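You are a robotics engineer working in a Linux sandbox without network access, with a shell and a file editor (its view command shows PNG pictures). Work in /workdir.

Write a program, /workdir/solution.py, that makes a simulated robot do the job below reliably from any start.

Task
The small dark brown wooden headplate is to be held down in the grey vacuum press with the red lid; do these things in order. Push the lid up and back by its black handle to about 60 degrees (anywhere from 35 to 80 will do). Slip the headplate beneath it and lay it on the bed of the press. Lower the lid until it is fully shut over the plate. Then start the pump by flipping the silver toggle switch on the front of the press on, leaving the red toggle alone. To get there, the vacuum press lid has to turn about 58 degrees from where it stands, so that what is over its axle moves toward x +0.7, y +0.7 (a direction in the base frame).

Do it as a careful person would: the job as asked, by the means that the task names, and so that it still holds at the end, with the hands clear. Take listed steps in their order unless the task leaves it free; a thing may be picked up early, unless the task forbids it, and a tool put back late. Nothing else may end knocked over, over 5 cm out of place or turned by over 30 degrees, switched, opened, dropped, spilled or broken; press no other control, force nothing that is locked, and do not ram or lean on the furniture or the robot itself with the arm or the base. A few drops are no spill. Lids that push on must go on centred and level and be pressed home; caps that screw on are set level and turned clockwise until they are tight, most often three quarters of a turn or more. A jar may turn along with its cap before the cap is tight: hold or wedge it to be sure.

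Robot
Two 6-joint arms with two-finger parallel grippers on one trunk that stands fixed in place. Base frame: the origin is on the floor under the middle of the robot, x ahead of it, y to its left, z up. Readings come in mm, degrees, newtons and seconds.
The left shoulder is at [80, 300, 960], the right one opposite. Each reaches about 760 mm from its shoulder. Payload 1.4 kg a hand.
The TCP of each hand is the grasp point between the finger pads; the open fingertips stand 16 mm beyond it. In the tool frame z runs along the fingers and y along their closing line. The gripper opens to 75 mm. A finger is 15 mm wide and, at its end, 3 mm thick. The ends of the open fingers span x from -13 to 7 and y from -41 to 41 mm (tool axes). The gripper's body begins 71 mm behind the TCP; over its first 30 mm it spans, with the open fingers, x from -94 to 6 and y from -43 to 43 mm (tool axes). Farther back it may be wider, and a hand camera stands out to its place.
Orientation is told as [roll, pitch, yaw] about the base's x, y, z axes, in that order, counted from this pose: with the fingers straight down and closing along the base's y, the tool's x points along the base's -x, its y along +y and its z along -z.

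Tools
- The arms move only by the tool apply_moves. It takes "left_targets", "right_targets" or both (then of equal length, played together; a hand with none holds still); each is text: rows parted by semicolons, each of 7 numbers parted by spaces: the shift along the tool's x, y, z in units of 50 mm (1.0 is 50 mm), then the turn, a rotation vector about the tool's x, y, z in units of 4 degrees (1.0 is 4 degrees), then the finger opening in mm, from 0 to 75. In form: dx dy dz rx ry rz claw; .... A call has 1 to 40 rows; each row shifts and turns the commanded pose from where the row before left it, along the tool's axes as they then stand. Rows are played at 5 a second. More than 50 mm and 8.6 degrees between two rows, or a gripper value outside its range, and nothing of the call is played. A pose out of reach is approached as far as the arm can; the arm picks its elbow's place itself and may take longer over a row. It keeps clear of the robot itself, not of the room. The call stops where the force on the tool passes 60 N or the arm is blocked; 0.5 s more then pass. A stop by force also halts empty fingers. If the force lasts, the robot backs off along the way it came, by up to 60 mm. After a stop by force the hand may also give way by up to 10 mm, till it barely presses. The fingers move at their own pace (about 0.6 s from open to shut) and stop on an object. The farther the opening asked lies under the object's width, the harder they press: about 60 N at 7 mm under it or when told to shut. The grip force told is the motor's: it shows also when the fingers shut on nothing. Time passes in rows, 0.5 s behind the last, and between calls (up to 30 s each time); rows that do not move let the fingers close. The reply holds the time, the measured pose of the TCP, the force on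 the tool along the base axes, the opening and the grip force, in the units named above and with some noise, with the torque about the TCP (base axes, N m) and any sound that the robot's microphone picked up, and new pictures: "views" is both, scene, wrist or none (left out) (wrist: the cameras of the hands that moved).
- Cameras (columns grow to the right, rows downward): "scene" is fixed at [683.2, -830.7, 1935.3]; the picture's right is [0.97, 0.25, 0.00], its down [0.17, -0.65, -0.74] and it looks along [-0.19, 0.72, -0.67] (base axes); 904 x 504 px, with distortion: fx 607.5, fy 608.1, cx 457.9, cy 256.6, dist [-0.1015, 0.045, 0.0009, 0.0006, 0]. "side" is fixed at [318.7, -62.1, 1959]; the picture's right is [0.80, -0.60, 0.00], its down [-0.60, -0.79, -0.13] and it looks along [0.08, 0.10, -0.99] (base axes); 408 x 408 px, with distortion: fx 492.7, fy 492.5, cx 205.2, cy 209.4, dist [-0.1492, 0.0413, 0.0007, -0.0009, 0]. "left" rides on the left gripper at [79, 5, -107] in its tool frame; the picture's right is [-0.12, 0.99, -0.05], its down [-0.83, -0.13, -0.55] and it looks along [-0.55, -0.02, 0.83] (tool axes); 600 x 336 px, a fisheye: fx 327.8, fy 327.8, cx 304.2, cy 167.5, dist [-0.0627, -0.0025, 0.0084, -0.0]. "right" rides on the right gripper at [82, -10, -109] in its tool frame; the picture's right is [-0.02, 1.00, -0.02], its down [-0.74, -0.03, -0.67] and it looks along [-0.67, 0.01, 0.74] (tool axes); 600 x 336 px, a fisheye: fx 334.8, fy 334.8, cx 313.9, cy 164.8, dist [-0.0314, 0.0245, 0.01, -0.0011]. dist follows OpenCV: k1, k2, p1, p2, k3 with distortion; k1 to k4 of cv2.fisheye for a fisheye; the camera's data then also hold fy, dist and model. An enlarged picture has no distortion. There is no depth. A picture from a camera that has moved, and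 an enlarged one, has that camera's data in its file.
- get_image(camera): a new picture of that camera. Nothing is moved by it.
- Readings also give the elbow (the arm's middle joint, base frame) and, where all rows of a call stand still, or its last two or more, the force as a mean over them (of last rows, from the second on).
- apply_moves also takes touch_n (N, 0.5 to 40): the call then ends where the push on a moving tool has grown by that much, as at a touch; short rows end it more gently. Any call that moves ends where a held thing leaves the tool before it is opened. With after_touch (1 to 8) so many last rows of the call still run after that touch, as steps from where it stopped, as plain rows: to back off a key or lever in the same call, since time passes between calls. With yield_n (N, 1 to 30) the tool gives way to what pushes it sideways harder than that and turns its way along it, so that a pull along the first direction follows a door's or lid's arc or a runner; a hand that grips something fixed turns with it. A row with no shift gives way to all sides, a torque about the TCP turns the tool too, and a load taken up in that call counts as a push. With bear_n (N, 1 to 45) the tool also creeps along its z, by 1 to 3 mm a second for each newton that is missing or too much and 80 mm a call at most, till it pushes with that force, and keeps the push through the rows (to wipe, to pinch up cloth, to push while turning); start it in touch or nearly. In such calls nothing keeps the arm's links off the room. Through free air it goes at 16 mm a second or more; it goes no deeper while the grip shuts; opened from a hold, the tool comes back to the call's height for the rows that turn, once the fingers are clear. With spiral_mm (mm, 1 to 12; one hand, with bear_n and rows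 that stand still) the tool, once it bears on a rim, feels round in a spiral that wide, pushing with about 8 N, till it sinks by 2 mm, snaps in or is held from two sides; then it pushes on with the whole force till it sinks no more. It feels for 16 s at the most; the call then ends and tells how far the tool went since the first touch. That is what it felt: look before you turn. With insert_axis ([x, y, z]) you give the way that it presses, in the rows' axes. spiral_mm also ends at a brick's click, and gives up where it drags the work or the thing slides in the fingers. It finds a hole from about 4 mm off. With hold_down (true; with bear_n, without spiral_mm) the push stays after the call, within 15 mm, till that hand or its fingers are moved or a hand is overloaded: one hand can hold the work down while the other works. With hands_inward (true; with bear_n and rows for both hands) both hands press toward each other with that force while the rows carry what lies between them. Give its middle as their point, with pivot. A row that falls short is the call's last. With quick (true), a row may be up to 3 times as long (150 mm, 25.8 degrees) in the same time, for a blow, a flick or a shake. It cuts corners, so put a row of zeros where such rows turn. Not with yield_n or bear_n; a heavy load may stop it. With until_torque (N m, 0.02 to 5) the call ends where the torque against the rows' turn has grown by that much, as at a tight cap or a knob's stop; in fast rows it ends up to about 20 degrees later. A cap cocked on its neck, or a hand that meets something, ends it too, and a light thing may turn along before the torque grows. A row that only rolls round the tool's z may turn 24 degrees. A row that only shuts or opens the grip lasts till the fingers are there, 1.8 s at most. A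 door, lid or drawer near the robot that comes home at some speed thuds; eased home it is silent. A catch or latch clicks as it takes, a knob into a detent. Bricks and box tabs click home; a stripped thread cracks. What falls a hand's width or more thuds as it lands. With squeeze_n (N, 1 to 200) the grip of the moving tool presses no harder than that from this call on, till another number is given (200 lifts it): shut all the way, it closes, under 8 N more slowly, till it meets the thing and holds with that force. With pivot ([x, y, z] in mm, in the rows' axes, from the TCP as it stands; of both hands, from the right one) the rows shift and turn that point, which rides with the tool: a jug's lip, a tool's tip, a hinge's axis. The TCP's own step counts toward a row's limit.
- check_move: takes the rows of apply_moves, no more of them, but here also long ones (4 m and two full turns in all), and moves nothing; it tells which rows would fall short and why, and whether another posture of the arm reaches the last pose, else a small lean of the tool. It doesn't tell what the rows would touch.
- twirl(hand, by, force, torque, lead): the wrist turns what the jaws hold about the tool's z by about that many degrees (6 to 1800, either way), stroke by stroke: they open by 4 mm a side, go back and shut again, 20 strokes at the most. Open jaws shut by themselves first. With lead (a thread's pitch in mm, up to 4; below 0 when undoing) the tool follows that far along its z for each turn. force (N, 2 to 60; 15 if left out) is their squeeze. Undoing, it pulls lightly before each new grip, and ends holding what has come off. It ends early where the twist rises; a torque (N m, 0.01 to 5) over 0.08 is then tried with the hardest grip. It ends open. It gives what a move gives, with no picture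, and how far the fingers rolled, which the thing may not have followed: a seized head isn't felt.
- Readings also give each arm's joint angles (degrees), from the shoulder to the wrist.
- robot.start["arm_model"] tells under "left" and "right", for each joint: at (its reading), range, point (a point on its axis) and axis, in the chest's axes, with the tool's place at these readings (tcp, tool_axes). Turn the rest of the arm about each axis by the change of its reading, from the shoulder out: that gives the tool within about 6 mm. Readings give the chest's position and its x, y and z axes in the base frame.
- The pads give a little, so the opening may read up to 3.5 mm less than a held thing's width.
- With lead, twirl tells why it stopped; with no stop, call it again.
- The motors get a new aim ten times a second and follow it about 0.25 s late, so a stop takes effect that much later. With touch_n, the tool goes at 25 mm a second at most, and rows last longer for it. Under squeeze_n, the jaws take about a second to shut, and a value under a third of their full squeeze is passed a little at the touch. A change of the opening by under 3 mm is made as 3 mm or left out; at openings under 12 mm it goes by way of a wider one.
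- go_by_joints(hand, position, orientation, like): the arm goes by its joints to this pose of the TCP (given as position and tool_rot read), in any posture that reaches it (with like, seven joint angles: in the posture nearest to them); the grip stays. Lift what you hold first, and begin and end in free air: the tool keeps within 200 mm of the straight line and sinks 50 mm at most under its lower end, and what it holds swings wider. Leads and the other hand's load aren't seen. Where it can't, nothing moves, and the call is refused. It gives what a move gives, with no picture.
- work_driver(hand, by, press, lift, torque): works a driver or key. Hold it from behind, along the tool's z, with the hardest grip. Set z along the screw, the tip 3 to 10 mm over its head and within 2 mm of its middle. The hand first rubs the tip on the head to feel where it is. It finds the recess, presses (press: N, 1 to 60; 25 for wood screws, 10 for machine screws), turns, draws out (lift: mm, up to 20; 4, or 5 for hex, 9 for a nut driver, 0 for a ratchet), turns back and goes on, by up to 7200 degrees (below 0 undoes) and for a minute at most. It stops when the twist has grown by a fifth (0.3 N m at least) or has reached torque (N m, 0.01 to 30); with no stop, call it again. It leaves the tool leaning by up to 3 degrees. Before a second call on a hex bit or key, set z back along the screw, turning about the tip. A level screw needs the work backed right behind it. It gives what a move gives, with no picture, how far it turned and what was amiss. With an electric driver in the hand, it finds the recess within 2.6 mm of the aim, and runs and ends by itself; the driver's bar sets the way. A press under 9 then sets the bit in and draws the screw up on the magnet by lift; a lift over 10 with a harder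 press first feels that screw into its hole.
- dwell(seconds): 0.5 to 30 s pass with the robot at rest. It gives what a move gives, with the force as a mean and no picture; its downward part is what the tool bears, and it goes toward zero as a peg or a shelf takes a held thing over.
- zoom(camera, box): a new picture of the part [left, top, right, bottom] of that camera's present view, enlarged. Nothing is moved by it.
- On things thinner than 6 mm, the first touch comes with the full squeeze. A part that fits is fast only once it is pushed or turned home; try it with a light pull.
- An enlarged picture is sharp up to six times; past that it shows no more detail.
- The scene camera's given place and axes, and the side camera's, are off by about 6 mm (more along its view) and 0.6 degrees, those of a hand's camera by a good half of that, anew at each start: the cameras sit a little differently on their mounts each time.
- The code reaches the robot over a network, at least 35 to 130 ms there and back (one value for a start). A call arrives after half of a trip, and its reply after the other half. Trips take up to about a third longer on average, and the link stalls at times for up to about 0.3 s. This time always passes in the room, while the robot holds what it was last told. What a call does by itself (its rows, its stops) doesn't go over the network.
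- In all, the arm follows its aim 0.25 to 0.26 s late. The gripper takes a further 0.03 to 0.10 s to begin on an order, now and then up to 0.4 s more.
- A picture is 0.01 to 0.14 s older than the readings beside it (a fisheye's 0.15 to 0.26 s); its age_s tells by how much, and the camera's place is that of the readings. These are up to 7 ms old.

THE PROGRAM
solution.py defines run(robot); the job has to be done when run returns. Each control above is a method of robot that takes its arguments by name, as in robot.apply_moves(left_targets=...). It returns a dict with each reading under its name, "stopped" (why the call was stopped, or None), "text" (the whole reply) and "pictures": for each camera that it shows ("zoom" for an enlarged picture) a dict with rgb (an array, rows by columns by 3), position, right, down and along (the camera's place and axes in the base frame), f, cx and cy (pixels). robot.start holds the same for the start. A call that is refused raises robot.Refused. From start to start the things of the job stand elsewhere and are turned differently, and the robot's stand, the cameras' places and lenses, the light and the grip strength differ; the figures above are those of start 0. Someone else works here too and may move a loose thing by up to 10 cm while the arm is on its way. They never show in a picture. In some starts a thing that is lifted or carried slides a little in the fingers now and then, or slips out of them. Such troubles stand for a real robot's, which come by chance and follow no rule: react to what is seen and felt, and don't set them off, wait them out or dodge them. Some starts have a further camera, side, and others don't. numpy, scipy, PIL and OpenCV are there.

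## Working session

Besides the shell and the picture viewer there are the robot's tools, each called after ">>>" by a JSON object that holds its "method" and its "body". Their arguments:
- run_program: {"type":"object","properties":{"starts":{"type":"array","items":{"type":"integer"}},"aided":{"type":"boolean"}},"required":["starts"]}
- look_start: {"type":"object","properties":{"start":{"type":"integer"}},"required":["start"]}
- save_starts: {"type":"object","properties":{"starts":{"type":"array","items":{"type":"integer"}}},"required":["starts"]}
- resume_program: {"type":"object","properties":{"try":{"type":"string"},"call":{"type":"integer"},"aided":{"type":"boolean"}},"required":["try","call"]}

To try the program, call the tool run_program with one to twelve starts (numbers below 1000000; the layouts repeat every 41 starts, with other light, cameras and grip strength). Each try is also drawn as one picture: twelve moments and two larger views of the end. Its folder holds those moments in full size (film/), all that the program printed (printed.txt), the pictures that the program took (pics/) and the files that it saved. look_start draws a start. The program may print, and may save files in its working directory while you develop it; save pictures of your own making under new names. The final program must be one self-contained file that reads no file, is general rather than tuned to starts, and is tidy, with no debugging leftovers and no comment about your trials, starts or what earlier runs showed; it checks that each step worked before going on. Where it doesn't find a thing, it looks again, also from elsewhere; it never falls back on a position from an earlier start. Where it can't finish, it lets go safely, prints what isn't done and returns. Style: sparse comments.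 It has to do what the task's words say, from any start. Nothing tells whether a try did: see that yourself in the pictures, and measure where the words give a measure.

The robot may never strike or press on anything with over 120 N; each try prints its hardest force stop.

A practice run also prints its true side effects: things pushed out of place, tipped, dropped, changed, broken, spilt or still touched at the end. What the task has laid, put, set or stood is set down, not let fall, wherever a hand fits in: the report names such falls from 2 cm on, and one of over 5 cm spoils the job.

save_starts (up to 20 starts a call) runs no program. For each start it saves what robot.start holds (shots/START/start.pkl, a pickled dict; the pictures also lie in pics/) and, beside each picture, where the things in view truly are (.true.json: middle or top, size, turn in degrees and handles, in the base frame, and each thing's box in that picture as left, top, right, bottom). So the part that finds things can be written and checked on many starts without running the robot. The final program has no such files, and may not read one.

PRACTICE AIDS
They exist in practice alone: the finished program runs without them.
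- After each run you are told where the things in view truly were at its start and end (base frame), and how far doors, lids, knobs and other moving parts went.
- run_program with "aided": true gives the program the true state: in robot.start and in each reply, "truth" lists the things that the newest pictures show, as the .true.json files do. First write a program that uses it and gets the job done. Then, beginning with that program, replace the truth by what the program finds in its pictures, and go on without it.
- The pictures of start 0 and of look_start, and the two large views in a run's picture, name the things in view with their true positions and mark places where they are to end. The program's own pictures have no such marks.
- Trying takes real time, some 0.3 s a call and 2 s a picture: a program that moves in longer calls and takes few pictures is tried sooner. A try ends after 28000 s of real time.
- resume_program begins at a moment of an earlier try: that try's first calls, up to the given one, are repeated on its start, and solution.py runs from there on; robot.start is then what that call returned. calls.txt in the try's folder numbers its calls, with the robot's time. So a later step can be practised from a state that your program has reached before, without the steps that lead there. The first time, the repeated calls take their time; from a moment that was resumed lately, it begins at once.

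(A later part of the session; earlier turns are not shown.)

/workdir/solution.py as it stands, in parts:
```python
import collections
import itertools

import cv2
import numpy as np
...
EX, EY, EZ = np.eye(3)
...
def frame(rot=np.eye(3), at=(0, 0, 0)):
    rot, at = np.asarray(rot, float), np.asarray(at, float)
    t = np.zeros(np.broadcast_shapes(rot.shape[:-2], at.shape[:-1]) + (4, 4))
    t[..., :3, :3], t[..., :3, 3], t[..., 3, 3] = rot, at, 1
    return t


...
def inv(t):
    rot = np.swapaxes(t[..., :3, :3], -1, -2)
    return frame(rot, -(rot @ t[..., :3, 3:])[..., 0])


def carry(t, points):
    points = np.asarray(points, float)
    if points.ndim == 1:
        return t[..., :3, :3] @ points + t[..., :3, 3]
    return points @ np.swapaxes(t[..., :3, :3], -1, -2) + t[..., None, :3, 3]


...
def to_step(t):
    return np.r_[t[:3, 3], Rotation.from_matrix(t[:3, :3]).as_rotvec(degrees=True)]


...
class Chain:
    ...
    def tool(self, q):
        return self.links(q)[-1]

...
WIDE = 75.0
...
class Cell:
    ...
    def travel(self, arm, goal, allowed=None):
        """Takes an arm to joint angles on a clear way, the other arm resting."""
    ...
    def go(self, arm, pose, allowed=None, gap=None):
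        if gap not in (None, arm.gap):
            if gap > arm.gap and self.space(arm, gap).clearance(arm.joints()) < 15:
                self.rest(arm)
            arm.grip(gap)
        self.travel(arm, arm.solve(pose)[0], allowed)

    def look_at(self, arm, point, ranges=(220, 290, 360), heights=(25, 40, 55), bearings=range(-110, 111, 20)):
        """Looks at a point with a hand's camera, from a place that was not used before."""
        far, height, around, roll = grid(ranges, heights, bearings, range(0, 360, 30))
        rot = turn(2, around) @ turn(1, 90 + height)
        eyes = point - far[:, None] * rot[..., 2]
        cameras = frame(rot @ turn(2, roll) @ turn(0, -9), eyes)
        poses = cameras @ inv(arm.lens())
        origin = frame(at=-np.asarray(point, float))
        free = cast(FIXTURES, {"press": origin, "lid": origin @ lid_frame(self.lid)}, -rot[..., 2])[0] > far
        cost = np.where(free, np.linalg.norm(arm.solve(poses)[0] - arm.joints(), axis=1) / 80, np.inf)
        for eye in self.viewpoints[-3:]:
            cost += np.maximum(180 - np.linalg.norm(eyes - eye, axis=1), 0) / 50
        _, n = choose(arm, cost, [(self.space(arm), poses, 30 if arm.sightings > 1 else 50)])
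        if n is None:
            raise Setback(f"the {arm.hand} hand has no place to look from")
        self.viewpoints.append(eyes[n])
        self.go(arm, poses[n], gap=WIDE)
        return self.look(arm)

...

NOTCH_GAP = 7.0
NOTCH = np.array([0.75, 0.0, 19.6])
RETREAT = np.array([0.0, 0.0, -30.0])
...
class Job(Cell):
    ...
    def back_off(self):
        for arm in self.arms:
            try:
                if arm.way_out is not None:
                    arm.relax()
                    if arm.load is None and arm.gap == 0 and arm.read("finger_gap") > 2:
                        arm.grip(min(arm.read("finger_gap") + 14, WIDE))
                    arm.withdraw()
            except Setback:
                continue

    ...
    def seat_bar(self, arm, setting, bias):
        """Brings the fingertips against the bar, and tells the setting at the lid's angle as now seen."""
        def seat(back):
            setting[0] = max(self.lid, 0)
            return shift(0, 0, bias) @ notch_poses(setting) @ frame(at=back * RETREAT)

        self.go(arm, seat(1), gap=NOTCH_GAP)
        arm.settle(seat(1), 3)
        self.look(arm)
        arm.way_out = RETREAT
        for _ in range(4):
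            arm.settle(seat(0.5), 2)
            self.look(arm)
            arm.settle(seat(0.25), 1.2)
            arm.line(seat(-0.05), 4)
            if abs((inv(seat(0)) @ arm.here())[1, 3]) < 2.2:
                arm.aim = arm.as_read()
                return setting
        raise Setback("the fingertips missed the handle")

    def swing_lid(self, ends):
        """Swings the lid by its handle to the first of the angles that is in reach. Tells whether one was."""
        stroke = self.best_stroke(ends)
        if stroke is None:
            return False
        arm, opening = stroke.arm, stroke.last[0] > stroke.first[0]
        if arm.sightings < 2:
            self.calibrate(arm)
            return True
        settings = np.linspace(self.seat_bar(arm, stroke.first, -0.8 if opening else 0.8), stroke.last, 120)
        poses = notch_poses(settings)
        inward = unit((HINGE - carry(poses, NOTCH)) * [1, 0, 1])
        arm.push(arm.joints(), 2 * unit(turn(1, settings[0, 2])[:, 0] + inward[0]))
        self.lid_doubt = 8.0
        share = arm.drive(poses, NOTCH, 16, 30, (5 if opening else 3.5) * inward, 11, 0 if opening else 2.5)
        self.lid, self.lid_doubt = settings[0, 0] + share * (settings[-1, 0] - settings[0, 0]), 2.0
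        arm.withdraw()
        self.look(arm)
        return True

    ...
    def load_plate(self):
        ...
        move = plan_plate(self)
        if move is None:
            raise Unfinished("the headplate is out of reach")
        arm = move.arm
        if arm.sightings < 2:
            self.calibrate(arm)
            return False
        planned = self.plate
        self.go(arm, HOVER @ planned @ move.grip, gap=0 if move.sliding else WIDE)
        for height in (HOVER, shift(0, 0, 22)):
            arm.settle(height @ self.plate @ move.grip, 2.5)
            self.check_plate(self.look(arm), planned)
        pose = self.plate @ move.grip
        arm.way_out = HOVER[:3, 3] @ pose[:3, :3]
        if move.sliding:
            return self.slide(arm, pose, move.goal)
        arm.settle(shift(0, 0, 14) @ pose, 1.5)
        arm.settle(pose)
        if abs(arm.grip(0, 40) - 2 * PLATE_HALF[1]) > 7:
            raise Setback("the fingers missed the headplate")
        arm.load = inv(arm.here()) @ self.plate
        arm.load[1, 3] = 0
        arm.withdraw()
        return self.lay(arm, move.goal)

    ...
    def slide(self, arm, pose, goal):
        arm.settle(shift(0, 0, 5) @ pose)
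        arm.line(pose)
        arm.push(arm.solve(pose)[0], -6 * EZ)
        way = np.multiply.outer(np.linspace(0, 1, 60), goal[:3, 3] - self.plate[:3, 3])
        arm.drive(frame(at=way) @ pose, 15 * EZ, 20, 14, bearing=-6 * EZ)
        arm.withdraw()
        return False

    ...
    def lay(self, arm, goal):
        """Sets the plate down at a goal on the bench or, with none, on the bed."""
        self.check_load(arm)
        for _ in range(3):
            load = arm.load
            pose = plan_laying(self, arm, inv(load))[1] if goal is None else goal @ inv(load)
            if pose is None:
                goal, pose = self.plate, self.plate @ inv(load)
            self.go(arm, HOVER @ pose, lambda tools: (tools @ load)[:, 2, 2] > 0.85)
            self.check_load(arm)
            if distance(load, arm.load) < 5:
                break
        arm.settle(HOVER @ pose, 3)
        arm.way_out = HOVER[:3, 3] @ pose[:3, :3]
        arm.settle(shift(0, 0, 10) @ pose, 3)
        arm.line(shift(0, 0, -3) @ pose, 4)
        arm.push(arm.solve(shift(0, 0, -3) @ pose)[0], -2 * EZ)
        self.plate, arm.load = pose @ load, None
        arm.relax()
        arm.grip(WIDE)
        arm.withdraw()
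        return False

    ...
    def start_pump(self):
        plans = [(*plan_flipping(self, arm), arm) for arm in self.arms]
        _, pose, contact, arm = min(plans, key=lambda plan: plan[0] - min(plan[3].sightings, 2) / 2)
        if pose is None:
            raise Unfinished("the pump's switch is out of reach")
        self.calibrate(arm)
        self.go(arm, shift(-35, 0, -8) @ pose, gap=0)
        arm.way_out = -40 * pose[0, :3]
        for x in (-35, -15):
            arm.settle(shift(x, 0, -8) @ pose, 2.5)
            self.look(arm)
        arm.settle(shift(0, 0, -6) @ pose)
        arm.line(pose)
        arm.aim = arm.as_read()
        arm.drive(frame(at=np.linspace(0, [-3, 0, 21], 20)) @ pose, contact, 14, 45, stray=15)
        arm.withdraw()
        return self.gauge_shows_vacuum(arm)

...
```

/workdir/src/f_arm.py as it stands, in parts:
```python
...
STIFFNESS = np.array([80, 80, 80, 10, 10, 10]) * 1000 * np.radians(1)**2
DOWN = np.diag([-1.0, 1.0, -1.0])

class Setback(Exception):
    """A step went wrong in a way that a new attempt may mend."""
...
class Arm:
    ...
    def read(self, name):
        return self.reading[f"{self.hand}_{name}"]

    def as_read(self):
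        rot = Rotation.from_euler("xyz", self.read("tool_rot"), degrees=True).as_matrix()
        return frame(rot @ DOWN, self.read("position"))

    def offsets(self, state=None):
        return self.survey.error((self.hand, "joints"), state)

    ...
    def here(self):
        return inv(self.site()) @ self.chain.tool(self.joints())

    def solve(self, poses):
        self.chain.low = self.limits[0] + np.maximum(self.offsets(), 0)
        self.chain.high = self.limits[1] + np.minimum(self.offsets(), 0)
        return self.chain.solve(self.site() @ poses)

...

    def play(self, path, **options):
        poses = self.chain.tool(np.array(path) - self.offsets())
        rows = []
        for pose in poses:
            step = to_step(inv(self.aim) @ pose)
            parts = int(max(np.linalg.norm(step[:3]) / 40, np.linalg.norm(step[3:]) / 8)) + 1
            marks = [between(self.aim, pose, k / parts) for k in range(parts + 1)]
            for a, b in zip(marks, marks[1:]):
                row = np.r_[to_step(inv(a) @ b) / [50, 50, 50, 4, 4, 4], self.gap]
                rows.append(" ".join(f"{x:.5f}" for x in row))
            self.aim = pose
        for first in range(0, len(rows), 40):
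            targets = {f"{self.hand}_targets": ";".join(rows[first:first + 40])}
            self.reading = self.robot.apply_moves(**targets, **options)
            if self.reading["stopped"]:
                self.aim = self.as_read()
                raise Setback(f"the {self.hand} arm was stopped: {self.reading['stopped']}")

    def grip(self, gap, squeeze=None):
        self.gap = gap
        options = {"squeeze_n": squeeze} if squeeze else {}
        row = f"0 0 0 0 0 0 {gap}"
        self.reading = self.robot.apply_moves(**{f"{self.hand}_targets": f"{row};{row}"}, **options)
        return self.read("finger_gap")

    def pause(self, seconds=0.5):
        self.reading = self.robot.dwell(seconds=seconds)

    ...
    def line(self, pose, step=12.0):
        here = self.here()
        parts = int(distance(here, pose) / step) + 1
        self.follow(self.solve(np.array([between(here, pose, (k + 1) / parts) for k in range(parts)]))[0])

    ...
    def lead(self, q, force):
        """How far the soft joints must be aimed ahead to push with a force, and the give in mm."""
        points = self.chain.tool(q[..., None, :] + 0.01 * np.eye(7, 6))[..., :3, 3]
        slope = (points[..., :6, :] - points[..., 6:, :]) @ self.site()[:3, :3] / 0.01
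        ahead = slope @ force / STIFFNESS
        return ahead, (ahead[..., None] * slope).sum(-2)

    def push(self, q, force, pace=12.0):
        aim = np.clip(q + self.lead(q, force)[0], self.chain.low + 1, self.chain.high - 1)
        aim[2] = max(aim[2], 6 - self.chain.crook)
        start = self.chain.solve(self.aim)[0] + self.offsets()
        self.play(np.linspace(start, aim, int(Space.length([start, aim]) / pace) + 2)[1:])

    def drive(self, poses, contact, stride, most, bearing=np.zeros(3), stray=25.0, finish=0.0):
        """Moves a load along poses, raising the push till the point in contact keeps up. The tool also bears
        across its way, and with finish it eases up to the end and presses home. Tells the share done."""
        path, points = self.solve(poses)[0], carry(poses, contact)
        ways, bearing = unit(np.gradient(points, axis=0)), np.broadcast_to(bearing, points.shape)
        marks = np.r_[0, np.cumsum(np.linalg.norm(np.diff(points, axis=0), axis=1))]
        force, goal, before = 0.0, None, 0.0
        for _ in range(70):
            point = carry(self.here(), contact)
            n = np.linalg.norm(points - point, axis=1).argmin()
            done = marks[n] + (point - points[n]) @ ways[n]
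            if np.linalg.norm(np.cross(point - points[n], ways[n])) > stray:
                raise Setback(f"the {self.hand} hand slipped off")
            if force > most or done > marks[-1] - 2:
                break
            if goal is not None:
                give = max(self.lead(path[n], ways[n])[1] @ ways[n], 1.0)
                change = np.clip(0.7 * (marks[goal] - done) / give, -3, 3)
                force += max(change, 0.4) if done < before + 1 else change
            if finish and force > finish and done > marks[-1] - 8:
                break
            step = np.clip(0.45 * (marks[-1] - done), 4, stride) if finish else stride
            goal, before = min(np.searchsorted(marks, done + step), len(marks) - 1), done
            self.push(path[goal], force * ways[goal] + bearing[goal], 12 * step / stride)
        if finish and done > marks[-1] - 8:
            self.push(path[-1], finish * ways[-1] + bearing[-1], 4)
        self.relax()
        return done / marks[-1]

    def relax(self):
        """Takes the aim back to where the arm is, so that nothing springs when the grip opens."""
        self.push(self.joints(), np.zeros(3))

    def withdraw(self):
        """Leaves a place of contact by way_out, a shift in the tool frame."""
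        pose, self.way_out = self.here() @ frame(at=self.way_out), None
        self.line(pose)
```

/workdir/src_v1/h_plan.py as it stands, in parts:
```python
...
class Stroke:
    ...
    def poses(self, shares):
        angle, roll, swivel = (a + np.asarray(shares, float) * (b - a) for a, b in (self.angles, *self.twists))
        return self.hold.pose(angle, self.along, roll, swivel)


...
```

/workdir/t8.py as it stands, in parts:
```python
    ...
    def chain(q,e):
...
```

View /workdir/runs/011_start12/film.png

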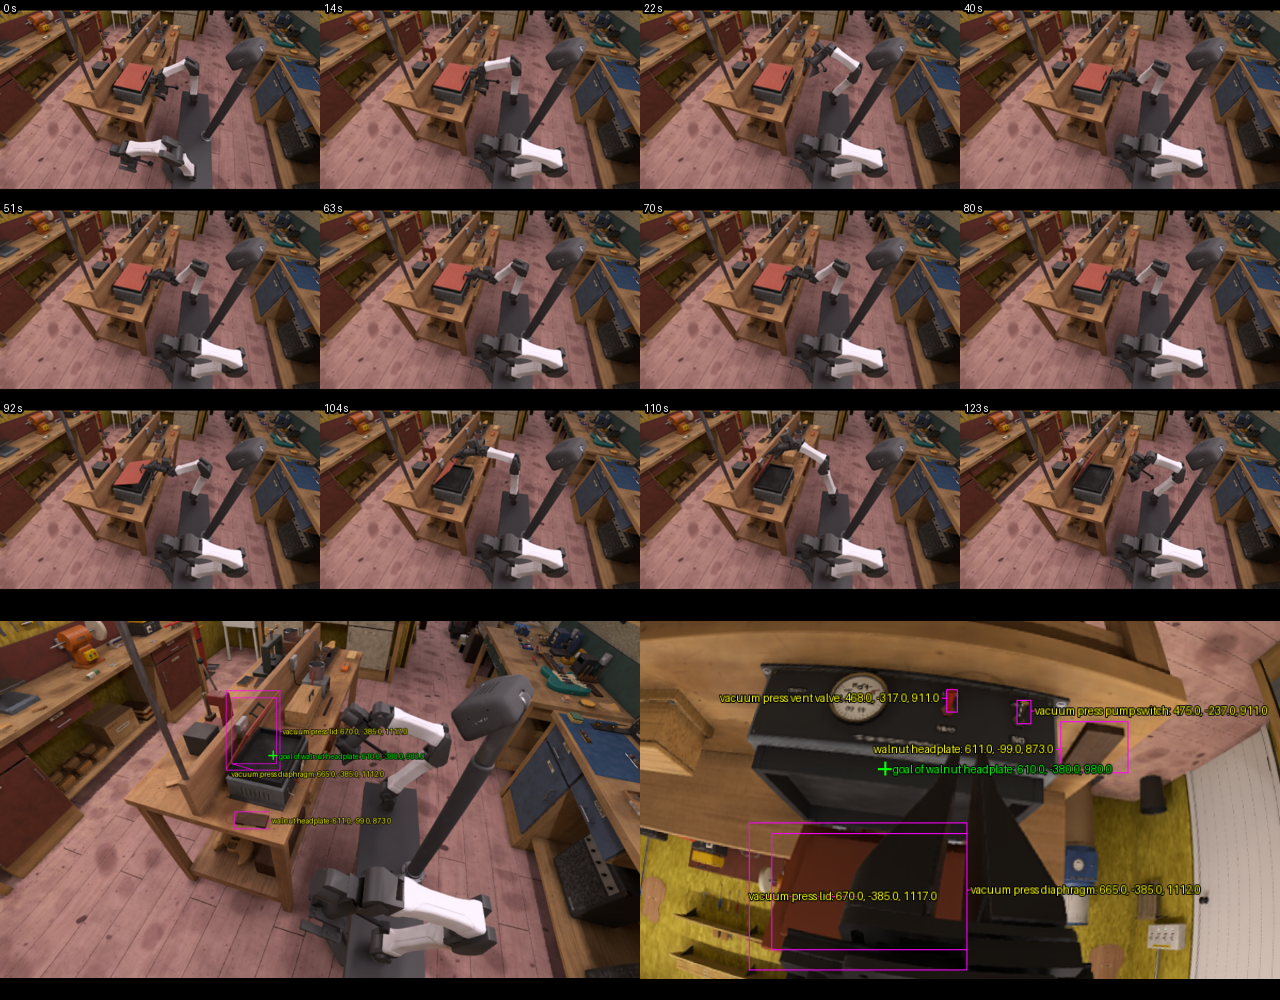

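```bash
cd /workdir && cat > lg <<'E'
#!/bin/bash
# usage: lg run start [from] [count]
grep -v "   fit \|TEXT \['stops so far[^']*'\]" runs/$1_start$2/dbg.txt | sed -e "s/array//g; s/the commanded pose is now the measured one//; s/  */ /g; s/\[ /[/g; s/ \]/]/g" | awk -v a=${3:-0} '$1>=a' | cut -c1-${W:-170} | head -${4:-200}
E
chmod +x lg; W=105 ./lg 011 12 75 20; ./lg 011 0 0 250 | grep -v "look s" | sed -e 's/ sw -0 pl \[-273[^]]*\][^]]*\]//' | cut -c1-150
```

```text
 75 89.1 push [6.3 0. 3.6] at [-111.9 3.7 109.7] off [2.9 1. 16.6] F [-9.5 -1.1 -5.8] 6.8 [lid 10.4 sw -0
 76 91.7 push [6.2 0. 1.5] at [-97.6 3.1 141.2] off [4.7 0.4 14.2] F [-8.4 -0.7 -1.6] 6.5 [lid 18.8 sw -0
 77 94.1 push [5.7 0. -0.5] at [-84.5 3. 162.3] off [1.5 0.3 5.4] F [-12.7 1.5 -3.1] 6.5 [lid 24.8 sw -0 
 78 96.1 push [5.3 0. -1.4] at [-71.4 2.9 179.6] off [0.7 0.3 3.1] F [-11.9 1.4 0.2] 6.5 [lid 29.9 sw -0 
 79 97.9 push [5. 0. -2.1] at [-59.7 2.8 192.8] off [-0.7 0.2 1.2] F [-11.2 -0.2 -1.3] 6.5 [lid 34.2 sw -
 80 99.7 push [4.8 0. -2.5] at [-46.5 3. 205.5] off [-0.3 0.3 1.2] F [-9.5 1.2 0.7] 6.5 [lid 38.6 sw -0 p
 81 101.7 push [4.5 0. -2.9] at [-33.7 3.2 216.2] off [-1.1 0.5 0.2] F [-13.5 -0.5 -1.8] 6.5 [lid 42.6 sw
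 82 103.7 push [4.4 0. -3.1] at [-20. 2.8 226.5] off [-0.4 0.2 1.1] F [-10.2 0.8 -0.9] 6.5 [lid 46.7 sw -
 83 105.8 push [4.1 0. -3.4] at [-4.8 3.3 235.8] off [-0.3 0.6 0.8] F [-9. -0.4 1.9] 6.5 [lid 51.1 sw -0 
 84 108.4 push [3.9 0. -3.7] at [10.6 3. 244.2] off [-0.8 0.3 0.8] F [-11. 0.2 -0.8] 6.5 [lid 55.3 sw -0 
 85 110.4 push [3.8 0. -3.9] at [20.9 2.6 249.3] off [0.5 -0.1 1.7] F [-9.8 0.2 -0.1] 6.5 [lid 58.0 sw -0
 86 111.6 push [0. 0. 0.] at [21.3 1.9 254.3] off [0.5 -0.7 5.] F [-7.5 0.1 -6.2] 6.5 [lid 58.1 sw -0 pl 
 89 113.9 look right lid 57.8/0.6 ('jump', ([0.5, -1. , -1.5]), ([-0.2, 0.1, 0.1, 3.5, 0. , 4.7])) [lid 5
 89 113.9 LEAVE cpu 13 [lid 58.1 sw -0 pl [-24.7 279.8 -107.] -173]
 89 113.9 BACK_OFF cpu 13 [lid 58.1 sw -0 pl [-24.7 279.8 -107.] -173]
 90 123.4 travel right [-350.6 47.4 99.3] [1. -31. 105. 74. 1. 1.] [lid 58.1 sw -0 pl [-24.7 279.8 -107.]
 90 123.4 END cpu 13
 2 0.0 RAISE_HANDS cpu 3 [lid -0.0 sw -0 pl [-75.4 271.4 -107.] 126]
 4 7.4 OPEN_LID cpu 3 [lid -0.0 sw -0 pl [-75.4 271.4 -107.] 126]
 6 7.4 stroke left [-0. 24. -1. -20. 90.] [58. 24. 54. -70. 90.] 17.6
 7 14.3 travel right [-514. -4.2 113.5] [-0. -31. 105. 74. 0. 0.] [lid -0.0 sw -0 pl [-75.4 271.4 -107.] 126]
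 8 18.3 travel left [-136.3 194.7 124.1] [-24. 7. 77. 59. 17. 12.] [lid -0.0 sw -0 pl [-75.4 271.4 -107.] 126]
 10 19.4 look left lid -0.1/0.4 ('jump', ([8.7, 6.8, -11.8]), ([-0. , -0. , 0.1, 3.6, 0.8, 0.4])) [lid -0.0 sw -0 pl [-75.4 271.4 -107.] 126]
 11 24.2 travel left [-229.6 163.5 128.2] [-52. 9. 72. 64. -24. -41.] [lid -0.0 sw -0 pl [-75.4 271.4 -107.] 126]
 13 25.3 look left lid -0.0/0.4 ('jump', ([-1.7, 2.6, 1.4]), ([0.1, 0.2, 0.1, 3.5, 1.4, 1.])) [lid -0.0 sw -0 pl [-75.4 271.4 -107.] 126]
 13 25.3 OPEN_LID cpu 5 [lid -0.0 sw -0 pl [-75.4 271.4 -107.] 126]
 15 25.3 stroke left [-0. 16. -6. -30. 90.] [58. 16. 39. -60. 90.] 14.6
 16 28.3 grip (7.0,) 7.0
 18 38.8 travel left [-147.8 36.2 69.] [-56. 46. 90. -60. -67. 105.] [lid -0.0 sw -0 pl [-75.4 271.4 -107.] 126]
 19 39.6 settle [-146.7 40.2 62.3] miss [0.8 0.9 -0.4 -0.4 -0. -0.1]
 21 40.7 look left lid -0.0/0.4 ('jump', ([0.5, -2.7, -0.3]), ([0.1, 0.3, -0.1, 3.9, 1.6, 1.2])) [lid -0.0 sw -0 pl [-75.4 271.4 -107.] 126]
 23 42.9 settle [-133.8 32.7 63.7] miss [1.1 -1. -0.2 -0.1 0.1 0.1]
 25 44.0 look left lid -0.1/0.4 ('jump', ([-0.6, 0.1, -0.1]), ([0.1, 0.3, -0. , 3.9, 1.5, 1.3])) [lid -0.0 sw -0 pl [-75.4 271.4 -107.] 126]
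 28 46.9 settle [-127.3 28.9 64.3] miss [-0.6 -0.6 0.5 -0. -0.1 0.]
 30 48.9 push [2. 0. -0.1] at [-121. 25.5 67.4] off [0.9 0.2 0.5] F [-3.8 3.5 -0.7] 7.0 [lid -0.0 sw -0 pl [-75.4 271.4 -107.] 126]
 31 51.1 push [4.8 0. -1.3] at [-118.7 26.4 69.3] off [-2.1 0.5 -16.8] F [-7.4 -3.2 -2.9] 7.0 [lid -0.0 sw -0 pl [-75.4 271.4 -107.] 126]
 32 51.9 push [5.3 0. 0.7] at [-118.4 26.5 70.1] off [-1.7 0.6 -15.9] F [-7.9 0.3 -4.2] 7.0 [lid 0.0 sw -0 pl [-75.4 271.4 -107.] 126]
 33 52.7 push [5.8 0. 2.6] at [-118.2 26.9 71.] off [-1.6 1. -15.] F [-8.3 -2.6 -5.] 7.4 [lid 0.0 sw -0 pl [-75.4 271.4 -107.] 126]
 34 53.6 push [6.3 0. 4.3] at [-116.4 27.2 79.6] off [-0.3 1.2 -8.5] F [-7.3 3.9 -5.2] 7.4 [lid 2.1 sw -0 pl [-75.4 271.4 -107.] 126]
 35 54.8 push [6.7 0. 5.] at [-113.1 28. 92.7] off [0.8 1.7 -3.4] F [-8. 0.3 -4.9] 7.4 [lid 5.3 sw -0 pl [-75.4 271.4 -107.] 126]
 36 56.4 push [7.1 0. 4.9] at [-107.6 28.5 109.7] off [1.7 1.7 -0.1] F [-7. 8.2 -6.1] 7.4 [lid 9.7 sw -0 pl [-75.4 271.4 -107.] 126]
 37 58.0 push [7.4 0. 4.3] at [-99. 30. 129.9] off [3.3 2.5 2.8] F [-8.7 -2. -2.6] 7.4 [lid 14.8 sw -0 pl [-75.4 271.4 -107.] 126]
 38 59.9 push [7.5 0. 3.2] at [-87.8 30.9 150.5] off [4. 2.7 3.2] F [-8.3 3.7 -3.] 7.4 [lid 20.4 sw -0 pl [-75.4 271.4 -107.] 126]
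 39 61.6 push [7.5 0. 2.] at [-72.8 31.8 172.8] off [5.7 2.8 4.6] F [-8.7 2.8 -2.1] 7.0 [lid 26.9 sw -0 pl [-75.4 271.4 -107.] 126]
 40 63.6 push [7.2 0. 0.6] at [-56. 32.6 192.5] off [5.5 2.8 3.4] F [-8.6 1. 0.8] 7.0 [lid 33.0 sw -0 pl [-75.4 271.4 -107.] 126]
 41 65.5 push [6.8 0. -0.6] at [-38. 33.6 209.2] off [6. 3.1 2.7] F [-7.1 5.7 -2.] 7.0 [lid 38.9 sw -0 pl [-75.4 271.4 -107.] 126]
 42 67.5 push [6.2 -0. -1.6] at [-21.3 34.2 222.2] off [3.5 3. 0.] F [-7.9 7.3 -2.6] 7.0 [lid 43.8 sw -0 pl [-75.4 271.4 -107.] 126]
 43 69.5 push [5.8 -0. -2.3] at [-5.4 34.8 232.2] off [2.2 3. -1.4] F [-8.7 8.9 -3.5] 7.0 [lid 48.2 sw -0 pl [-75.4 271.4 -107.] 126]
 44 71.5 push [5.5 0. -2.8] at [11.8 34.5 242.7] off [3.2 2.3 0.1] F [-3.6 -7.1 9.8] 7.0 [lid 52.8 sw -0 pl [-75.4 271.4 -107.] 126]
 45 74.2 push [4.9 0. -3.3] at [25.2 31.6 249.8] off [-0.3 -1. -0.5] F [-4.2 -4.7 8.9] 7.0 [lid 55.9 sw -0 pl [-75.4 271.4 -107.] 126]
 46 75.3 push [0. 0. 0.] at [22.6 29.9 251.8] off [-2.6 -1.7 2.1] F [-1.4 1.1 0.2] 7.0 [lid 55.9 sw -0 pl [-75.4 271.4 -107.] 126]
 49 77.7 look left lid 56.2/0.4 ('jump', ([-1.1, 0.3, 0.2]), ([0. , 0.3, -0. , 4. , 1.7, 1.1])) [lid 55.8 sw -0 pl [-75.4 271.4 -107.] 126]
 49 77.7 OPEN_LID cpu 7 [lid 55.8 sw -0 pl [-75.4 271.4 -107.] 126]
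 51 77.7 LOAD_PLATE cpu 8 [lid 55.8 sw -0 pl [-75.4 271.4 -107.] 126]
 53 89.5 travel left [-97.3 440.6 106.5] [0. -30. 106. 73. 0. 0.] [lid 55.8 sw -0 pl [-75.4 271.4 -107.] 126]
 54 89.5 plate True (([-75.3, 272.4, -107.]), 125.9) [lid 55.8 sw -0 pl [-75.4 271.4 -107.] 126]
 54 89.5 plan (6.2, 'left', ([22.6, -0. , 11.3]), ([-0.8, 0. , -0.6]), None, (False,))
 55 93.5 grip (75.0,) 74.9
 56 100.1 travel left [-90.5 292.5 -49.1] [-23. -23. 152. -4. -9. -6.] [lid 55.8 sw -0 pl [-75.4 271.4 -107.] 126]
 57 100.9 settle [-88.6 290.7 -51.7] miss [-0.1 0.1 1. -0.1 -0. -0.1]
 59 102.0 look left lid 56.4/0.4 ('jump', ([-0.2, -0.1, -0.1]), ([0. , 0.3, -0. , 4. , 1.7, 1.1])) [lid 55.8 sw -0 pl [-75.4 271.4 -107.] 126]
 59 102.0 plate None (([-74.5, 271.9, -107.]), 125.6) [lid 55.8 sw -0 pl [-75.4 271.4 -107.] 126]
 60 103.9 settle [-87.6 290.3 -73.7] miss [0.7 0.3 0.3 -0.1 -0.6 -0.3]
 62 105.0 look left lid 56.4/0.4 ('jump', ([-0., 0., 0.]), ([0.1, 0.4, -0.2, 3.8, 1.7, 1.1])) [lid 55.8 sw -0 pl [-75.4 271.4 -107.] 126]
 62 105.0 plate None (([-74.3, 271.7, -107.]), 125.1) [lid 55.8 sw -0 pl [-75.4 271.4 -107.] 126]
 63 106.6 settle [-87.3 290.2 -81.7] miss [0.5 -0.3 -0.2 0.2 0.2 -0.3]
 65 108.4 settle [-87.3 290.2 -95.7] miss [-0.3 0.2 0.4 0. 0.3 0.2]
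 66 110.0 grip (0, 40) 59.3
 67 111.9 TEXT ['stopped in row 4 (left hand): the held thing left the tool; ']
 67 111.9 BACK_OFF cpu 12 [lid 55.8 sw -0 pl [-78.1 280.4 -107.] 127]
 67 111.9 LOAD_PLATE cpu 12 [lid 55.8 sw -0 pl [-78.1 280.4 -107.] 127]
 69 113.0 BACK_OFF cpu 12 [lid 55.8 sw -0 pl [-78.1 280.4 -107.] 127]
 69 113.0 LOAD_PLATE cpu 12 [lid 55.8 sw -0 pl [-78.1 280.4 -107.] 127]
 70 119.9 travel left [-101.2 443.1 103.3] [-0. -30. 106. 74. -0. -0.] [lid 55.8 sw -0 pl [-78.1 280.4 -107.] 127]
 71 119.9 plate True (([-77.7, 281.3, -107.]), 126.2) [lid 55.8 sw -0 pl [-78.1 280.4 -107.] 127]
 71 119.9 plan (6.2, 'left', ([22.6, -0. , 11.3]), ([-0.8, 0. , -0.6]), None, (False,))
 72 124.2 grip (75.0,) 74.9
 73 130.8 travel left [-89. 298.9 -45.] [-22. -25. 152. -3. -8. -5.] [lid 55.8 sw -0 pl [-78.1 280.4 -107.] 127]
 74 131.6 settle [-91.1 299.5 -51.7] miss [0.8 -0.8 0.9 0.3 -0.1 0.3]
 76 132.7 look left lid 56.4/0.4 ('jump', ([0.8, 0.6, 0.4]), ([0.1, 0.4, -0.2, 3.9, 1.4, 0.8])) [lid 55.8 sw -0 pl [-78.1 280.4 -107.] 127]
 76 132.7 plate None (([-76.6, 280.8, -107.]), 126.1) [lid 55.8 sw -0 pl [-78.1 280.4 -107.] 127]
 77 134.8 settle [-90. 299.1 -73.7] miss [0.8 -0.9 -1.2 -0.2 -0.3 -0.]
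 79 135.8 look left lid 56.4/0.4 ('jump', ([0., 0., 0.]), ([0.1, 0.4, -0.2, 3.9, 1.4, 0.8])) [lid 55.8 sw -0 pl [-78.1 280.4 -107.] 127]
 79 135.8 plate None (([-77.2, 280.6, -107.]), 125.6) [lid 55.8 sw -0 pl [-78.1 280.4 -107.] 127]
 80 137.6 settle [-90.4 299. -81.7] miss [0.5 -1. 0.1 -0.1 0.2 -0.4]
 81 138.8 settle [-90.4 299. -95.7] miss [0. 0.3 -0.3 -0. 0.1 -0.1]
 82 140.4 grip (0, 40) 59.3
 85 142.9 load [-1. -0.1 0.1 -0.4 -0.3 -0.1] [-79.5 285.2 -73.7] [lid 55.8 sw -0 pl [-81.9 283.7 -74.] 126]
 87 157.7 travel left [-35.6 44.2 77.] [-36. 47. 35. 58. -44. -41.] [lid 55.8 sw -0 pl [-14.9 32.9 65.] 159]
 89 158.8 load [0. 0. 0. 0. 0. 0.] [-13.2 35.5 66.6] [lid 55.8 sw -0 pl [-14.9 32.9 65.] 159]
 90 159.9 settle [-34.5 44.1 61.6] miss [1.1 0.1 0.7 -0.4 0.2 0.1]
 93 162.7 settle [-34.5 44.1 27.6] miss [0.6 1.1 -0.1 -0.2 -0. 0.2]
 95 164.9 push [-0. -0. -2.] at [-34.4 43.6 19.] off [0.1 -0.5 4.4] F [-0.9 -3.4 0.7] 59.3 [lid 55.8 sw -0 pl [-12.7 32.4 8.] 160]
 96 165.9 push [0. 0. 0.] at [-34.8 44.9 20.4] off [-0.4 1.2 1.4] F [0.9 -7. 0.2] 59.3 [lid 55.8 sw -0 pl [-13.4 33. 8.] 160]
 97 167.2 grip (75.0,) 74.9
 98 168.6 LOAD_PLATE cpu 17 [lid 55.8 sw -0 pl [-13.4 33. 7.] 160]
100 181.2 travel left [-102.3 442.9 111.] [-2. -29. 103. 76. -2. -1.] [lid 55.8 sw -0 pl [-13.4 33. 7.] 160]
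101 181.2 plate True (([-13.8, 34. , 7.]), 159.4) [lid 55.8 sw -0 pl [-13.4 33. 7.] 160]
101 181.2 SHUT_LID cpu 18 [lid 55.8 sw -0 pl [-13.4 33. 7.] 160]
103 181.2 stroke left [56. 16. 42. -65. 90.] [0. 16. 47. -35. 90.] 11.0
104 186.4 grip (7.0,) 8.2
106 197.8 travel left [8.8 61. 260.2] [-24. 23. 51. 32. 6. 52.] [lid 55.8 sw -0 pl [-13.4 33. 7.] 160]
108 199.6 settle [10.1 60.6 256.5] miss [-0.1 1.3 -0.4 -0.2 -0.1 -0.2]
110 200.7 look left lid 55.9/0.4 ('jump', ([-0.9, 0.1, -0.1]), ([-0. , 0.4, -0.2, 4. , 1.7, 0.7])) [lid 55.8 sw -0 pl [-13.4 33. 7.] 160]
112 203.3 settle [14.6 47. 252.2] miss [0.8 0.2 -1.2 0.1 0.3 0.2]
114 204.4 look left lid 55.7/0.4 ('jump', ([1.3, -0.5, -0.7]), ([0.1, 0.4, -0.1, 4.1, 1.7, 0.7])) [lid 55.8 sw -0 pl [-13.4 33. 7.] 160]
115 205.8 settle [16. 40.2 249.7] miss [0.5 -0. -0.4 0. 0.2 0.3]
117 208.6 push [1.2 0. -1.6] at [21.4 33.6 246.1] off [2.9 2. -2.9] F [0.3 1.4 2.1] 7.8 [lid 55.8 sw -0 pl [-13.4 33. 7.] 160]
118 210.1 push [1.7 0. -3.1] at [12.7 33.3 241.5] off [7.9 0.2 1.] F [3.4 -7.2 10.3] 7.4 [lid 53.6 sw -0 pl [-13.4 33. 7.] 160]
119 211.2 push [1.2 0. -3.4] at [0.2 32.1 236.4] off [3.7 -0.8 0.2] F [2.7 -5.5 8.9] 7.0 [lid 50.7 sw -0 pl [-13.4 33. 7.] 160]
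120 212.3 TEXT ['stopped in row 1 (left hand): the held thing left the tool; ']
120 212.3 BACK_OFF cpu 20 [lid 48.8 sw -0 pl [-13.4 33. 7.] 160]
121 213.1 push [0. 0. 0.] at [-4.4 33.1 234.4] off [0.1 0.1 0.] F [-1.2 1.5 -0.5] 8.2 [lid 48.8 sw -0 pl [-13.4 33. 7.] 160]
122 214.3 SHUT_LID cpu 20 [lid 43.1 sw -0 pl [-13.4 33. 7.] 160]
124 214.3 stroke left [43.2 16. 48. -60. 90.] [0. 16. 13. -20. 90.] 5.2
125 216.6 TEXT ['stopped in row 2 (left hand): the held thing left the tool; ']
125 216.6 BACK_OFF cpu 21 [lid 43.0 sw -0 pl [-13.4 33. 7.] 160]
125 216.6 SHUT_LID cpu 21 [lid 43.0 sw -0 pl [-13.4 33. 7.] 160]
127 216.6 stroke left [43.2 16. 48. -60. 90.] [0. 16. 13. -20. 90.] 5.2
128 218.7 travel left [-31.4 61.8 241.3] [-30. 22. 52. 37. -3. 45.] [lid 43.0 sw -0 pl [-13.4 33. 7.] 160]
129 219.5 settle [-33.8 58.6 235.5] miss [1.1 0.3 -0.5 0.2 0.1 0.]
131 220.6 look left lid 43.0/0.4 ('jump', ([0.7, -0. , 0.1]), ([0.1, 0.3, -0.1, 4.1, 1.7, 0.8])) [lid 43.0 sw -0 pl [-13.4 33. 7.] 160]
133 222.7 settle [-29.5 45.6 229.4] miss [-0. -0.7 0.7 0.1 0. -0.]
135 223.8 look left lid 43.0/0.4 ('jump', ([-0.9, -0.2, 0.2]), ([0.1, 0.3, -0.1, 4.1, 1.7, 0.8])) [lid 43.0 sw -0 pl [-13.4 33. 7.] 160]
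137 226.1 settle [-26.9 39.1 226.7] miss [-0.2 -0.1 1.2 -0.1 -0.2 -0.]
139 227.9 push [1.3 0. -1.5] at [-23.1 31.4 222.6] off [1.3 0.7 -3.2] F [-4.5 11.5 -6.1] 6.6 [lid 43.0 sw -0 pl [-13.4 33. 7.] 160]
140 229.3 push [2.3 0. -2.6] at [-34.6 30.8 213.3] off [3.2 -1.1 0.3] F [-1.1 -3.6 6.1] 6.6 [lid 39.6 sw -0 pl [-13.4 33. 7.] 160]
141 230.7 push [2.3 0. -2.6] at [-49.9 30.6 199.8] off [-0.4 -0.6 -3.2] F [-2.4 4.1 -1.9] 6.2 [lid 34.6 sw -0 pl [-13.4 33. 7.] 160]
142 232.1 push [2.7 -0. -2.3] at [-62.2 29.2 188.1] off [1.2 -1. -0.7] F [-1.5 -5.7 7.2] 6.2 [lid 30.6 sw -0 pl [-13.4 33. 7.] 160]
143 233.5 push [2.8 -0. -2.1] at [-72.7 28.6 174.8] off [1.7 -0.7 -1.] F [-2.7 2.9 0.6] 6.2 [lid 26.7 sw -0 pl [-13.4 33. 7.] 160]
144 234.9 push [3. -0. -1.8] at [-84.7 27.6 158.6] off [0.4 -0.6 -2.3] F [-2.1 -5. 5.4] 6.2 [lid 21.8 sw -0 pl [-13.4 33. 7.] 160]
145 236.3 push [3.2 -0. -1.4] at [-94.6 26.8 141.9] off [0.9 -0.3 -1.8] F [-2. 0.3 0.9] 6.2 [lid 17.2 sw -0 pl [-13.4 33. 7.] 160]
146 237.7 push [3.4 -0. -1.] at [-103.3 25.3 124.1] off [1.1 -0.5 -1.6] F [-2.9 3.5 0.1] 6.2 [lid 12.7 sw -0 pl [-13.4 33. 7.] 160]
147 239.1 push [3.5 -0. -0.6] at [-110.6 24.9 105.] off [1. 0.4 -2.1] F [-1.4 3.7 0.4] 6.2 [lid 7.8 sw -0 pl [-13.4 33. 7.] 160]
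148 240.7 push [3.6 -0. -0.1] at [-115.4 23.5 90.2] off [1.5 0.3 0.9] F [-0.3 9. -2.4] 6.2 [lid 4.3 sw -0 pl [-13.4 33. 7.] 160]
149 242.1 push [3.5 -0. -0.1] at [-116.4 23. 86.2] off [2.3 0.4 4.4] F [-3.7 0.3 1.7] 6.2 [lid 3.5 sw -0 pl [-13.4 33. 7.] 160]
150 243.1 push [3.5 -0. -0.5] at [-117.9 22.8 76.5] off [1.1 0.2 -3.8] F [-3.3 7.7 0.7] 6.2 [lid 1.0 sw -0 pl [-13.4 33. 7.] 160]
151 245.1 push [3.5 -0. 0.] at [-119.5 22.7 72.3] off [1. 0.7 -0.4] F [-1.3 7.6 0.1] 6.2 [lid -0.0 sw -0 pl [-13.4 33. 7.] 160]
152 246.5 push [3.1 0. -3.1] at [-119.6 21.7 71.6] off [0.8 -0.3 -1.1] F [-3.6 -6.4 4.9] 6.6 [lid -0.0 sw -0 pl [-13.4 33. 7.] 160]
153 247.5 push [0. 0. 0.] at [-120.5 22.4 71.8] off [-0.9 0.7 0.3] F [2. 10.7 -3.] 6.6 [lid -0.0 sw -0 pl [-13.4 33. 7.] 160]
156 249.8 look left lid 0.0/0.4 ('jump', ([-0.1, -3. , -1.6]), ([0.1, 0.5, -0.1, 4.1, 1.6, 0.8])) [lid -0.0 sw -0 pl [-13.4 33. 7.] 160]
156 249.8 SHUT_LID cpu 23 [lid -0.0 sw -0 pl [-13.4 33. 7.] 160]
158 249.8 START_PUMP cpu 23 [lid -0.0 sw -0 pl [-13.4 33. 7.] 160]
159 252.3 grip (0,) 0.0
161 262.6 travel left [-190.4 137.8 -89.3] [-65. 42. 123. -50. -70. 68.] [lid -0.0 sw -0 pl [-13.4 33. 7.] 160]
162 263.4 settle [-190.9 137.1 -88.9] miss [-0. -0.9 -0.9 -0.1 -0.3 -0.]
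164 264.5 look left lid -0.0/0.4 ('jump', ([0.9, 0.4, 1.]), ([0.1, 0.6, 0.1, 3.8, 1.6, 0.6])) [lid -0.0 sw -0 pl [-13.4 33. 7.] 160]
166 267.4 settle [-170.9 137.1 -88.9] miss [0.2 0.8 -0.3 0.1 -0.3 -0.2]
168 268.5 look left lid -0.0/0.4 ('jump', ([-2.3, -0.2, 0.5]), ([-0.1, 0.6, 0. , 3.6, 1.7, 0.9])) [lid -0.0 sw -0 pl [-13.4 33. 7.] 160]
169 270.6 settle [-155.9 137.1 -86.9] miss [0. 0.9 -0.5 0.1 0.2 0.1]
171 272.6 push [0. 0. 0.] at [-157. 137.2 -79.3] off [0.7 0.1 -10.6] F [0. -5.1 -7.6] 0.0 [lid -0.0 sw 2 pl [-13.4 33. 7.] 160]
172 273.4 push [-0.3 0. 1.9] at [-159. 137.2 -76.3] off [-0.9 0.1 -10.8] F [-0.2 -2.4 -10.4] 0.0 [lid -0.0 sw 8 pl [-13.4 33. 7.] 160]
173 274.2 TEXT ['heard: click']
173 274.2 push [-0.5 0. 3.8] at [-159.7 137.1 -58.8] off [-1.1 -0. 3.3] F [-0.8 0.5 -4.6] 0.0 [lid -0.0 sw 50 pl [-13.4 33. 7.] 160]
174 275.0 push [0. 0. 0.] at [-159.4 137.5 -61.] off [0.3 0.5 -2.2] F [-1. -1.9 -1.9] 0.0 [lid 0.0 sw 50 pl [-13.4 33. 7.] 160]
177 291.3 travel left [-99.8 442.2 108.1] [1. -30. 105. 74. 1. 0.] [lid 0.0 sw 50 pl [-13.4 33. 7.] 160]
178 292.7 grip (75.0,) 74.9
180 306.5 travel left [-252.7 38.3 7.3] [-68. 49. 75. 23. -72. 93.] [lid 0.0 sw 50 pl [-13.4 33. 7.] 160]
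182 307.6 look left lid 0.0/0.4 ('jump', ([2.5, -1. , -1.6]), ([0.1, 0.6, 0.1, 3.8, 1.9, 0.9])) [lid 0.0 sw 50 pl [-13.4 33. 7.] 160]
183 307.6 gauge 79.0 [lid 0.0 sw 50 pl [-13.4 33. 7.] 160]
183 307.6 LEAVE cpu 26 [lid 0.0 sw 50 pl [-13.4 33. 7.] 160]
183 307.6 BACK_OFF cpu 26 [lid 0.0 sw 50 pl [-13.4 33. 7.] 160]
185 323.4 travel left [-99.5 441.6 104.] [-1. -30. 106. 75. -1. 0.] [lid 0.0 sw 50 pl [-13.4 33. 7.] 160]
185 323.4 END cpu 27
```

```bash
cd /workdir && cat > ed.py <<'E'
def between(p,a,b,new):
    p='src/'+p+'.py';s=open(p).read();i=s.index(a);j=s.index(b,i+1) if b else len(s);open(p,'w').write(s[:i]+new+s[j:])
def rep(p,a,b):
    p='src/'+p+'.py';s=open(p).read();assert s.count(a)==1,(p,a,s.count(a));open(p,'w').write(s.replace(a,b))
E
python - <<'E'
from ed import *
between('f_arm','    def play','    def grip','''    def play(self, path):
        """Aims at one set of joint angles after the other."""
        marks = [self.aim]
        for pose in self.chain.tool(np.array(path) - self.offsets()):
            step = to_step(inv(marks[-1]) @ pose)
            parts = int(max(np.linalg.norm(step[:3]) / 40, np.linalg.norm(step[3:]) / 8)) + 1
            marks += [between(marks[-1], pose, (k + 1) / parts) for k in range(parts)]
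        rows = [np.r_[to_step(inv(a) @ b) / ROW_UNITS, self.gap] for a, b in zip(marks, marks[1:])]
        for first in range(0, len(rows), 40):
            stopped = self.send(rows[first:first + 40])
            if stopped:
                self.aim = self.as_read()
                if "left the tool" not in stopped:
                    raise Setback(f"the {self.hand} arm was {stopped}")
                if self.load is not None:
                    raise Setback("the headplate slipped")
                done = first + int(re.search(r"\\d+|$", stopped).group() or 1)
                return self.play(self.chain.solve(np.array(marks[done:] or marks[-1:]))[0] + self.offsets())
        self.aim = marks[-1]

    def send(self, rows, **options):
        text = ";".join(" ".join(f"{x:.5f}" for x in row) for row in rows)
        self.reading = self.robot.apply_moves(**{f"{self.hand}_targets": text}, **options)
        return self.reading["stopped"]

''')
between('f_arm','    def grip','    def pause','''    def grip(self, gap, **options):
        self.gap = gap
        if self.send([(0, 0, 0, 0, 0, 0, gap)] * 2, **options):
            self.aim = self.as_read()
        return self.read("finger_gap")

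''')
rep('f_arm','DOWN = np','ROW_UNITS = np.array([50, 50, 50, 4, 4, 4])\nDOWN = np')
rep('a_geom','import itertools\n','import itertools\nimport re\n')
between('f_arm','        force, goal, before = 0.0','        if finish and done','''        force, step, before = 0.0, 3.0, None
        for _ in range(90):
            point = carry(self.here(), contact)
            n = np.linalg.norm(points - point, axis=1).argmin()
            done = marks[n] + (point - points[n]) @ ways[n]
            if np.linalg.norm(np.cross(point - points[n], ways[n])) > stray:
                raise Setback(f"the {self.hand} hand slipped off")
            if done > marks[-1] - 2 or force > (finish if finish and done > marks[-1] - 8 else most):
                break
            if before is not None and done < before + 1.2:
                force, step = force + 0.7 + 0.1 * abs(force), max(step / 2, 3)
            elif before is not None:
                give = max(self.lead(path[n], ways[n])[1] @ ways[n], 1.0)
                force += np.clip(0.7 * (before + step - done) / give, -3, 3)
                step = np.clip(2 * (done - before), 3, stride)
            step, before = min(step, max((0.45 if finish else 1) * (marks[-1] - done), 3)), done
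            goal = np.abs(marks - done - step).argmin()
            self.push(path[goal], force * ways[goal] + bearing[goal], 4 + step / 2)
''')
between('f_arm','    def withdraw',None,'''    def withdraw(self):
        """Leaves a place of contact by way_out, a shift in the tool frame."""
        pose = self.here() @ frame(at=self.way_out)
        try:
            self.line(pose)
        except Setback:
            self.way_out = (inv(self.here()) @ pose)[:3, 3]
            raise
        self.way_out = None

    def let_go(self):
        """Eases off, frees whatever is between the fingers, and withdraws."""
        self.relax()
        if self.load is None and self.read("finger_gap") > self.gap + 2:
            self.grip(min(self.read("finger_gap") * 1.2 + 6, WIDE))
        self.withdraw()
''')
rep('f_arm','        self.relax()\n        return done','        return done')
between('g_cell','    def go','    def look_at','''    def go(self, arm, pose, gap, allowed=None):
        if gap < arm.gap:
            arm.grip(gap)
        self.travel(arm, arm.solve(pose)[0], allowed)
        if gap > arm.gap:
            arm.grip(gap)

''')
rep('g_cell','self.go(arm, poses[n], gap=WIDE)','self.go(arm, poses[n], WIDE)')
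rep('h_plan','NOTCH_GAP = 7.0\nNOTCH = np.array([0.75, 0.0, 19.6])','NOTCH_GAP = 5.5\nNOTCH = np.array([0.75, 0.0, 20.0])')
between('i_job','                    arm.relax()\n                    if arm.load','            except Setback:','                    arm.let_go()\n')
rep('i_job','seat(1), gap=NOTCH_GAP','seat(1), NOTCH_GAP')
rep('i_job','2.0\n        arm.withdraw()','2.0\n        arm.let_go()')
rep('i_job','gap=0 if move','0 if move')
rep('i_job','arm.grip(0, 40)','arm.grip(0, squeeze_n=40)')
rep('i_job','-6 * EZ)\n        arm.withdraw()','-6 * EZ)\n        arm.let_go()')
rep('i_job','HOVER @ pose, lambda','HOVER @ pose, 0, lambda')
rep('i_job','@ pose, gap=0)','@ pose, 0)')
rep('i_job','stray=15)\n        arm.withdraw()','stray=15)\n        arm.let_go()')
rep('i_job','stroke.last, 120)','stroke.last, 250)')
E
grep -n "if finish and done" -B3 -A6 src/f_arm.py | tail -22; ./mk z_dbg; python -c "import ast;ast.parse(open('solution.py').read())"
```

```text
146-            done = marks[n] + (point - points[n]) @ ways[n]
147-            if np.linalg.norm(np.cross(point - points[n], ways[n])) > stray:
148-                raise Setback(f"the {self.hand} hand slipped off")
149:            if done > marks[-1] - 2 or force > (finish if finish and done > marks[-1] - 8 else most):
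150-                break
151-            if before is not None and done < before + 1.2:
152-                force, step = force + 0.7 + 0.1 * abs(force), max(step / 2, 3)
153-            elif before is not None:
154-                give = max(self.lead(path[n], ways[n])[1] @ ways[n], 1.0)
155-                force += np.clip(0.7 * (before + step - done) / give, -3, 3)
--
157-            step, before = min(step, max((0.45 if finish else 1) * (marks[-1] - done), 3)), done
158-            goal = np.abs(marks - done - step).argmin()
159-            self.push(path[goal], force * ways[goal] + bearing[goal], 4 + step / 2)
160:        if finish and done > marks[-1] - 8:
161-            self.push(path[-1], finish * ways[-1] + bearing[-1], 4)
162-        return done / marks[-1]
163-
164-    def relax(self):
165-        """Takes the aim back to where the arm is, so that nothing springs when the grip opens."""
166-        self.push(self.joints(), np.zeros(3))
```

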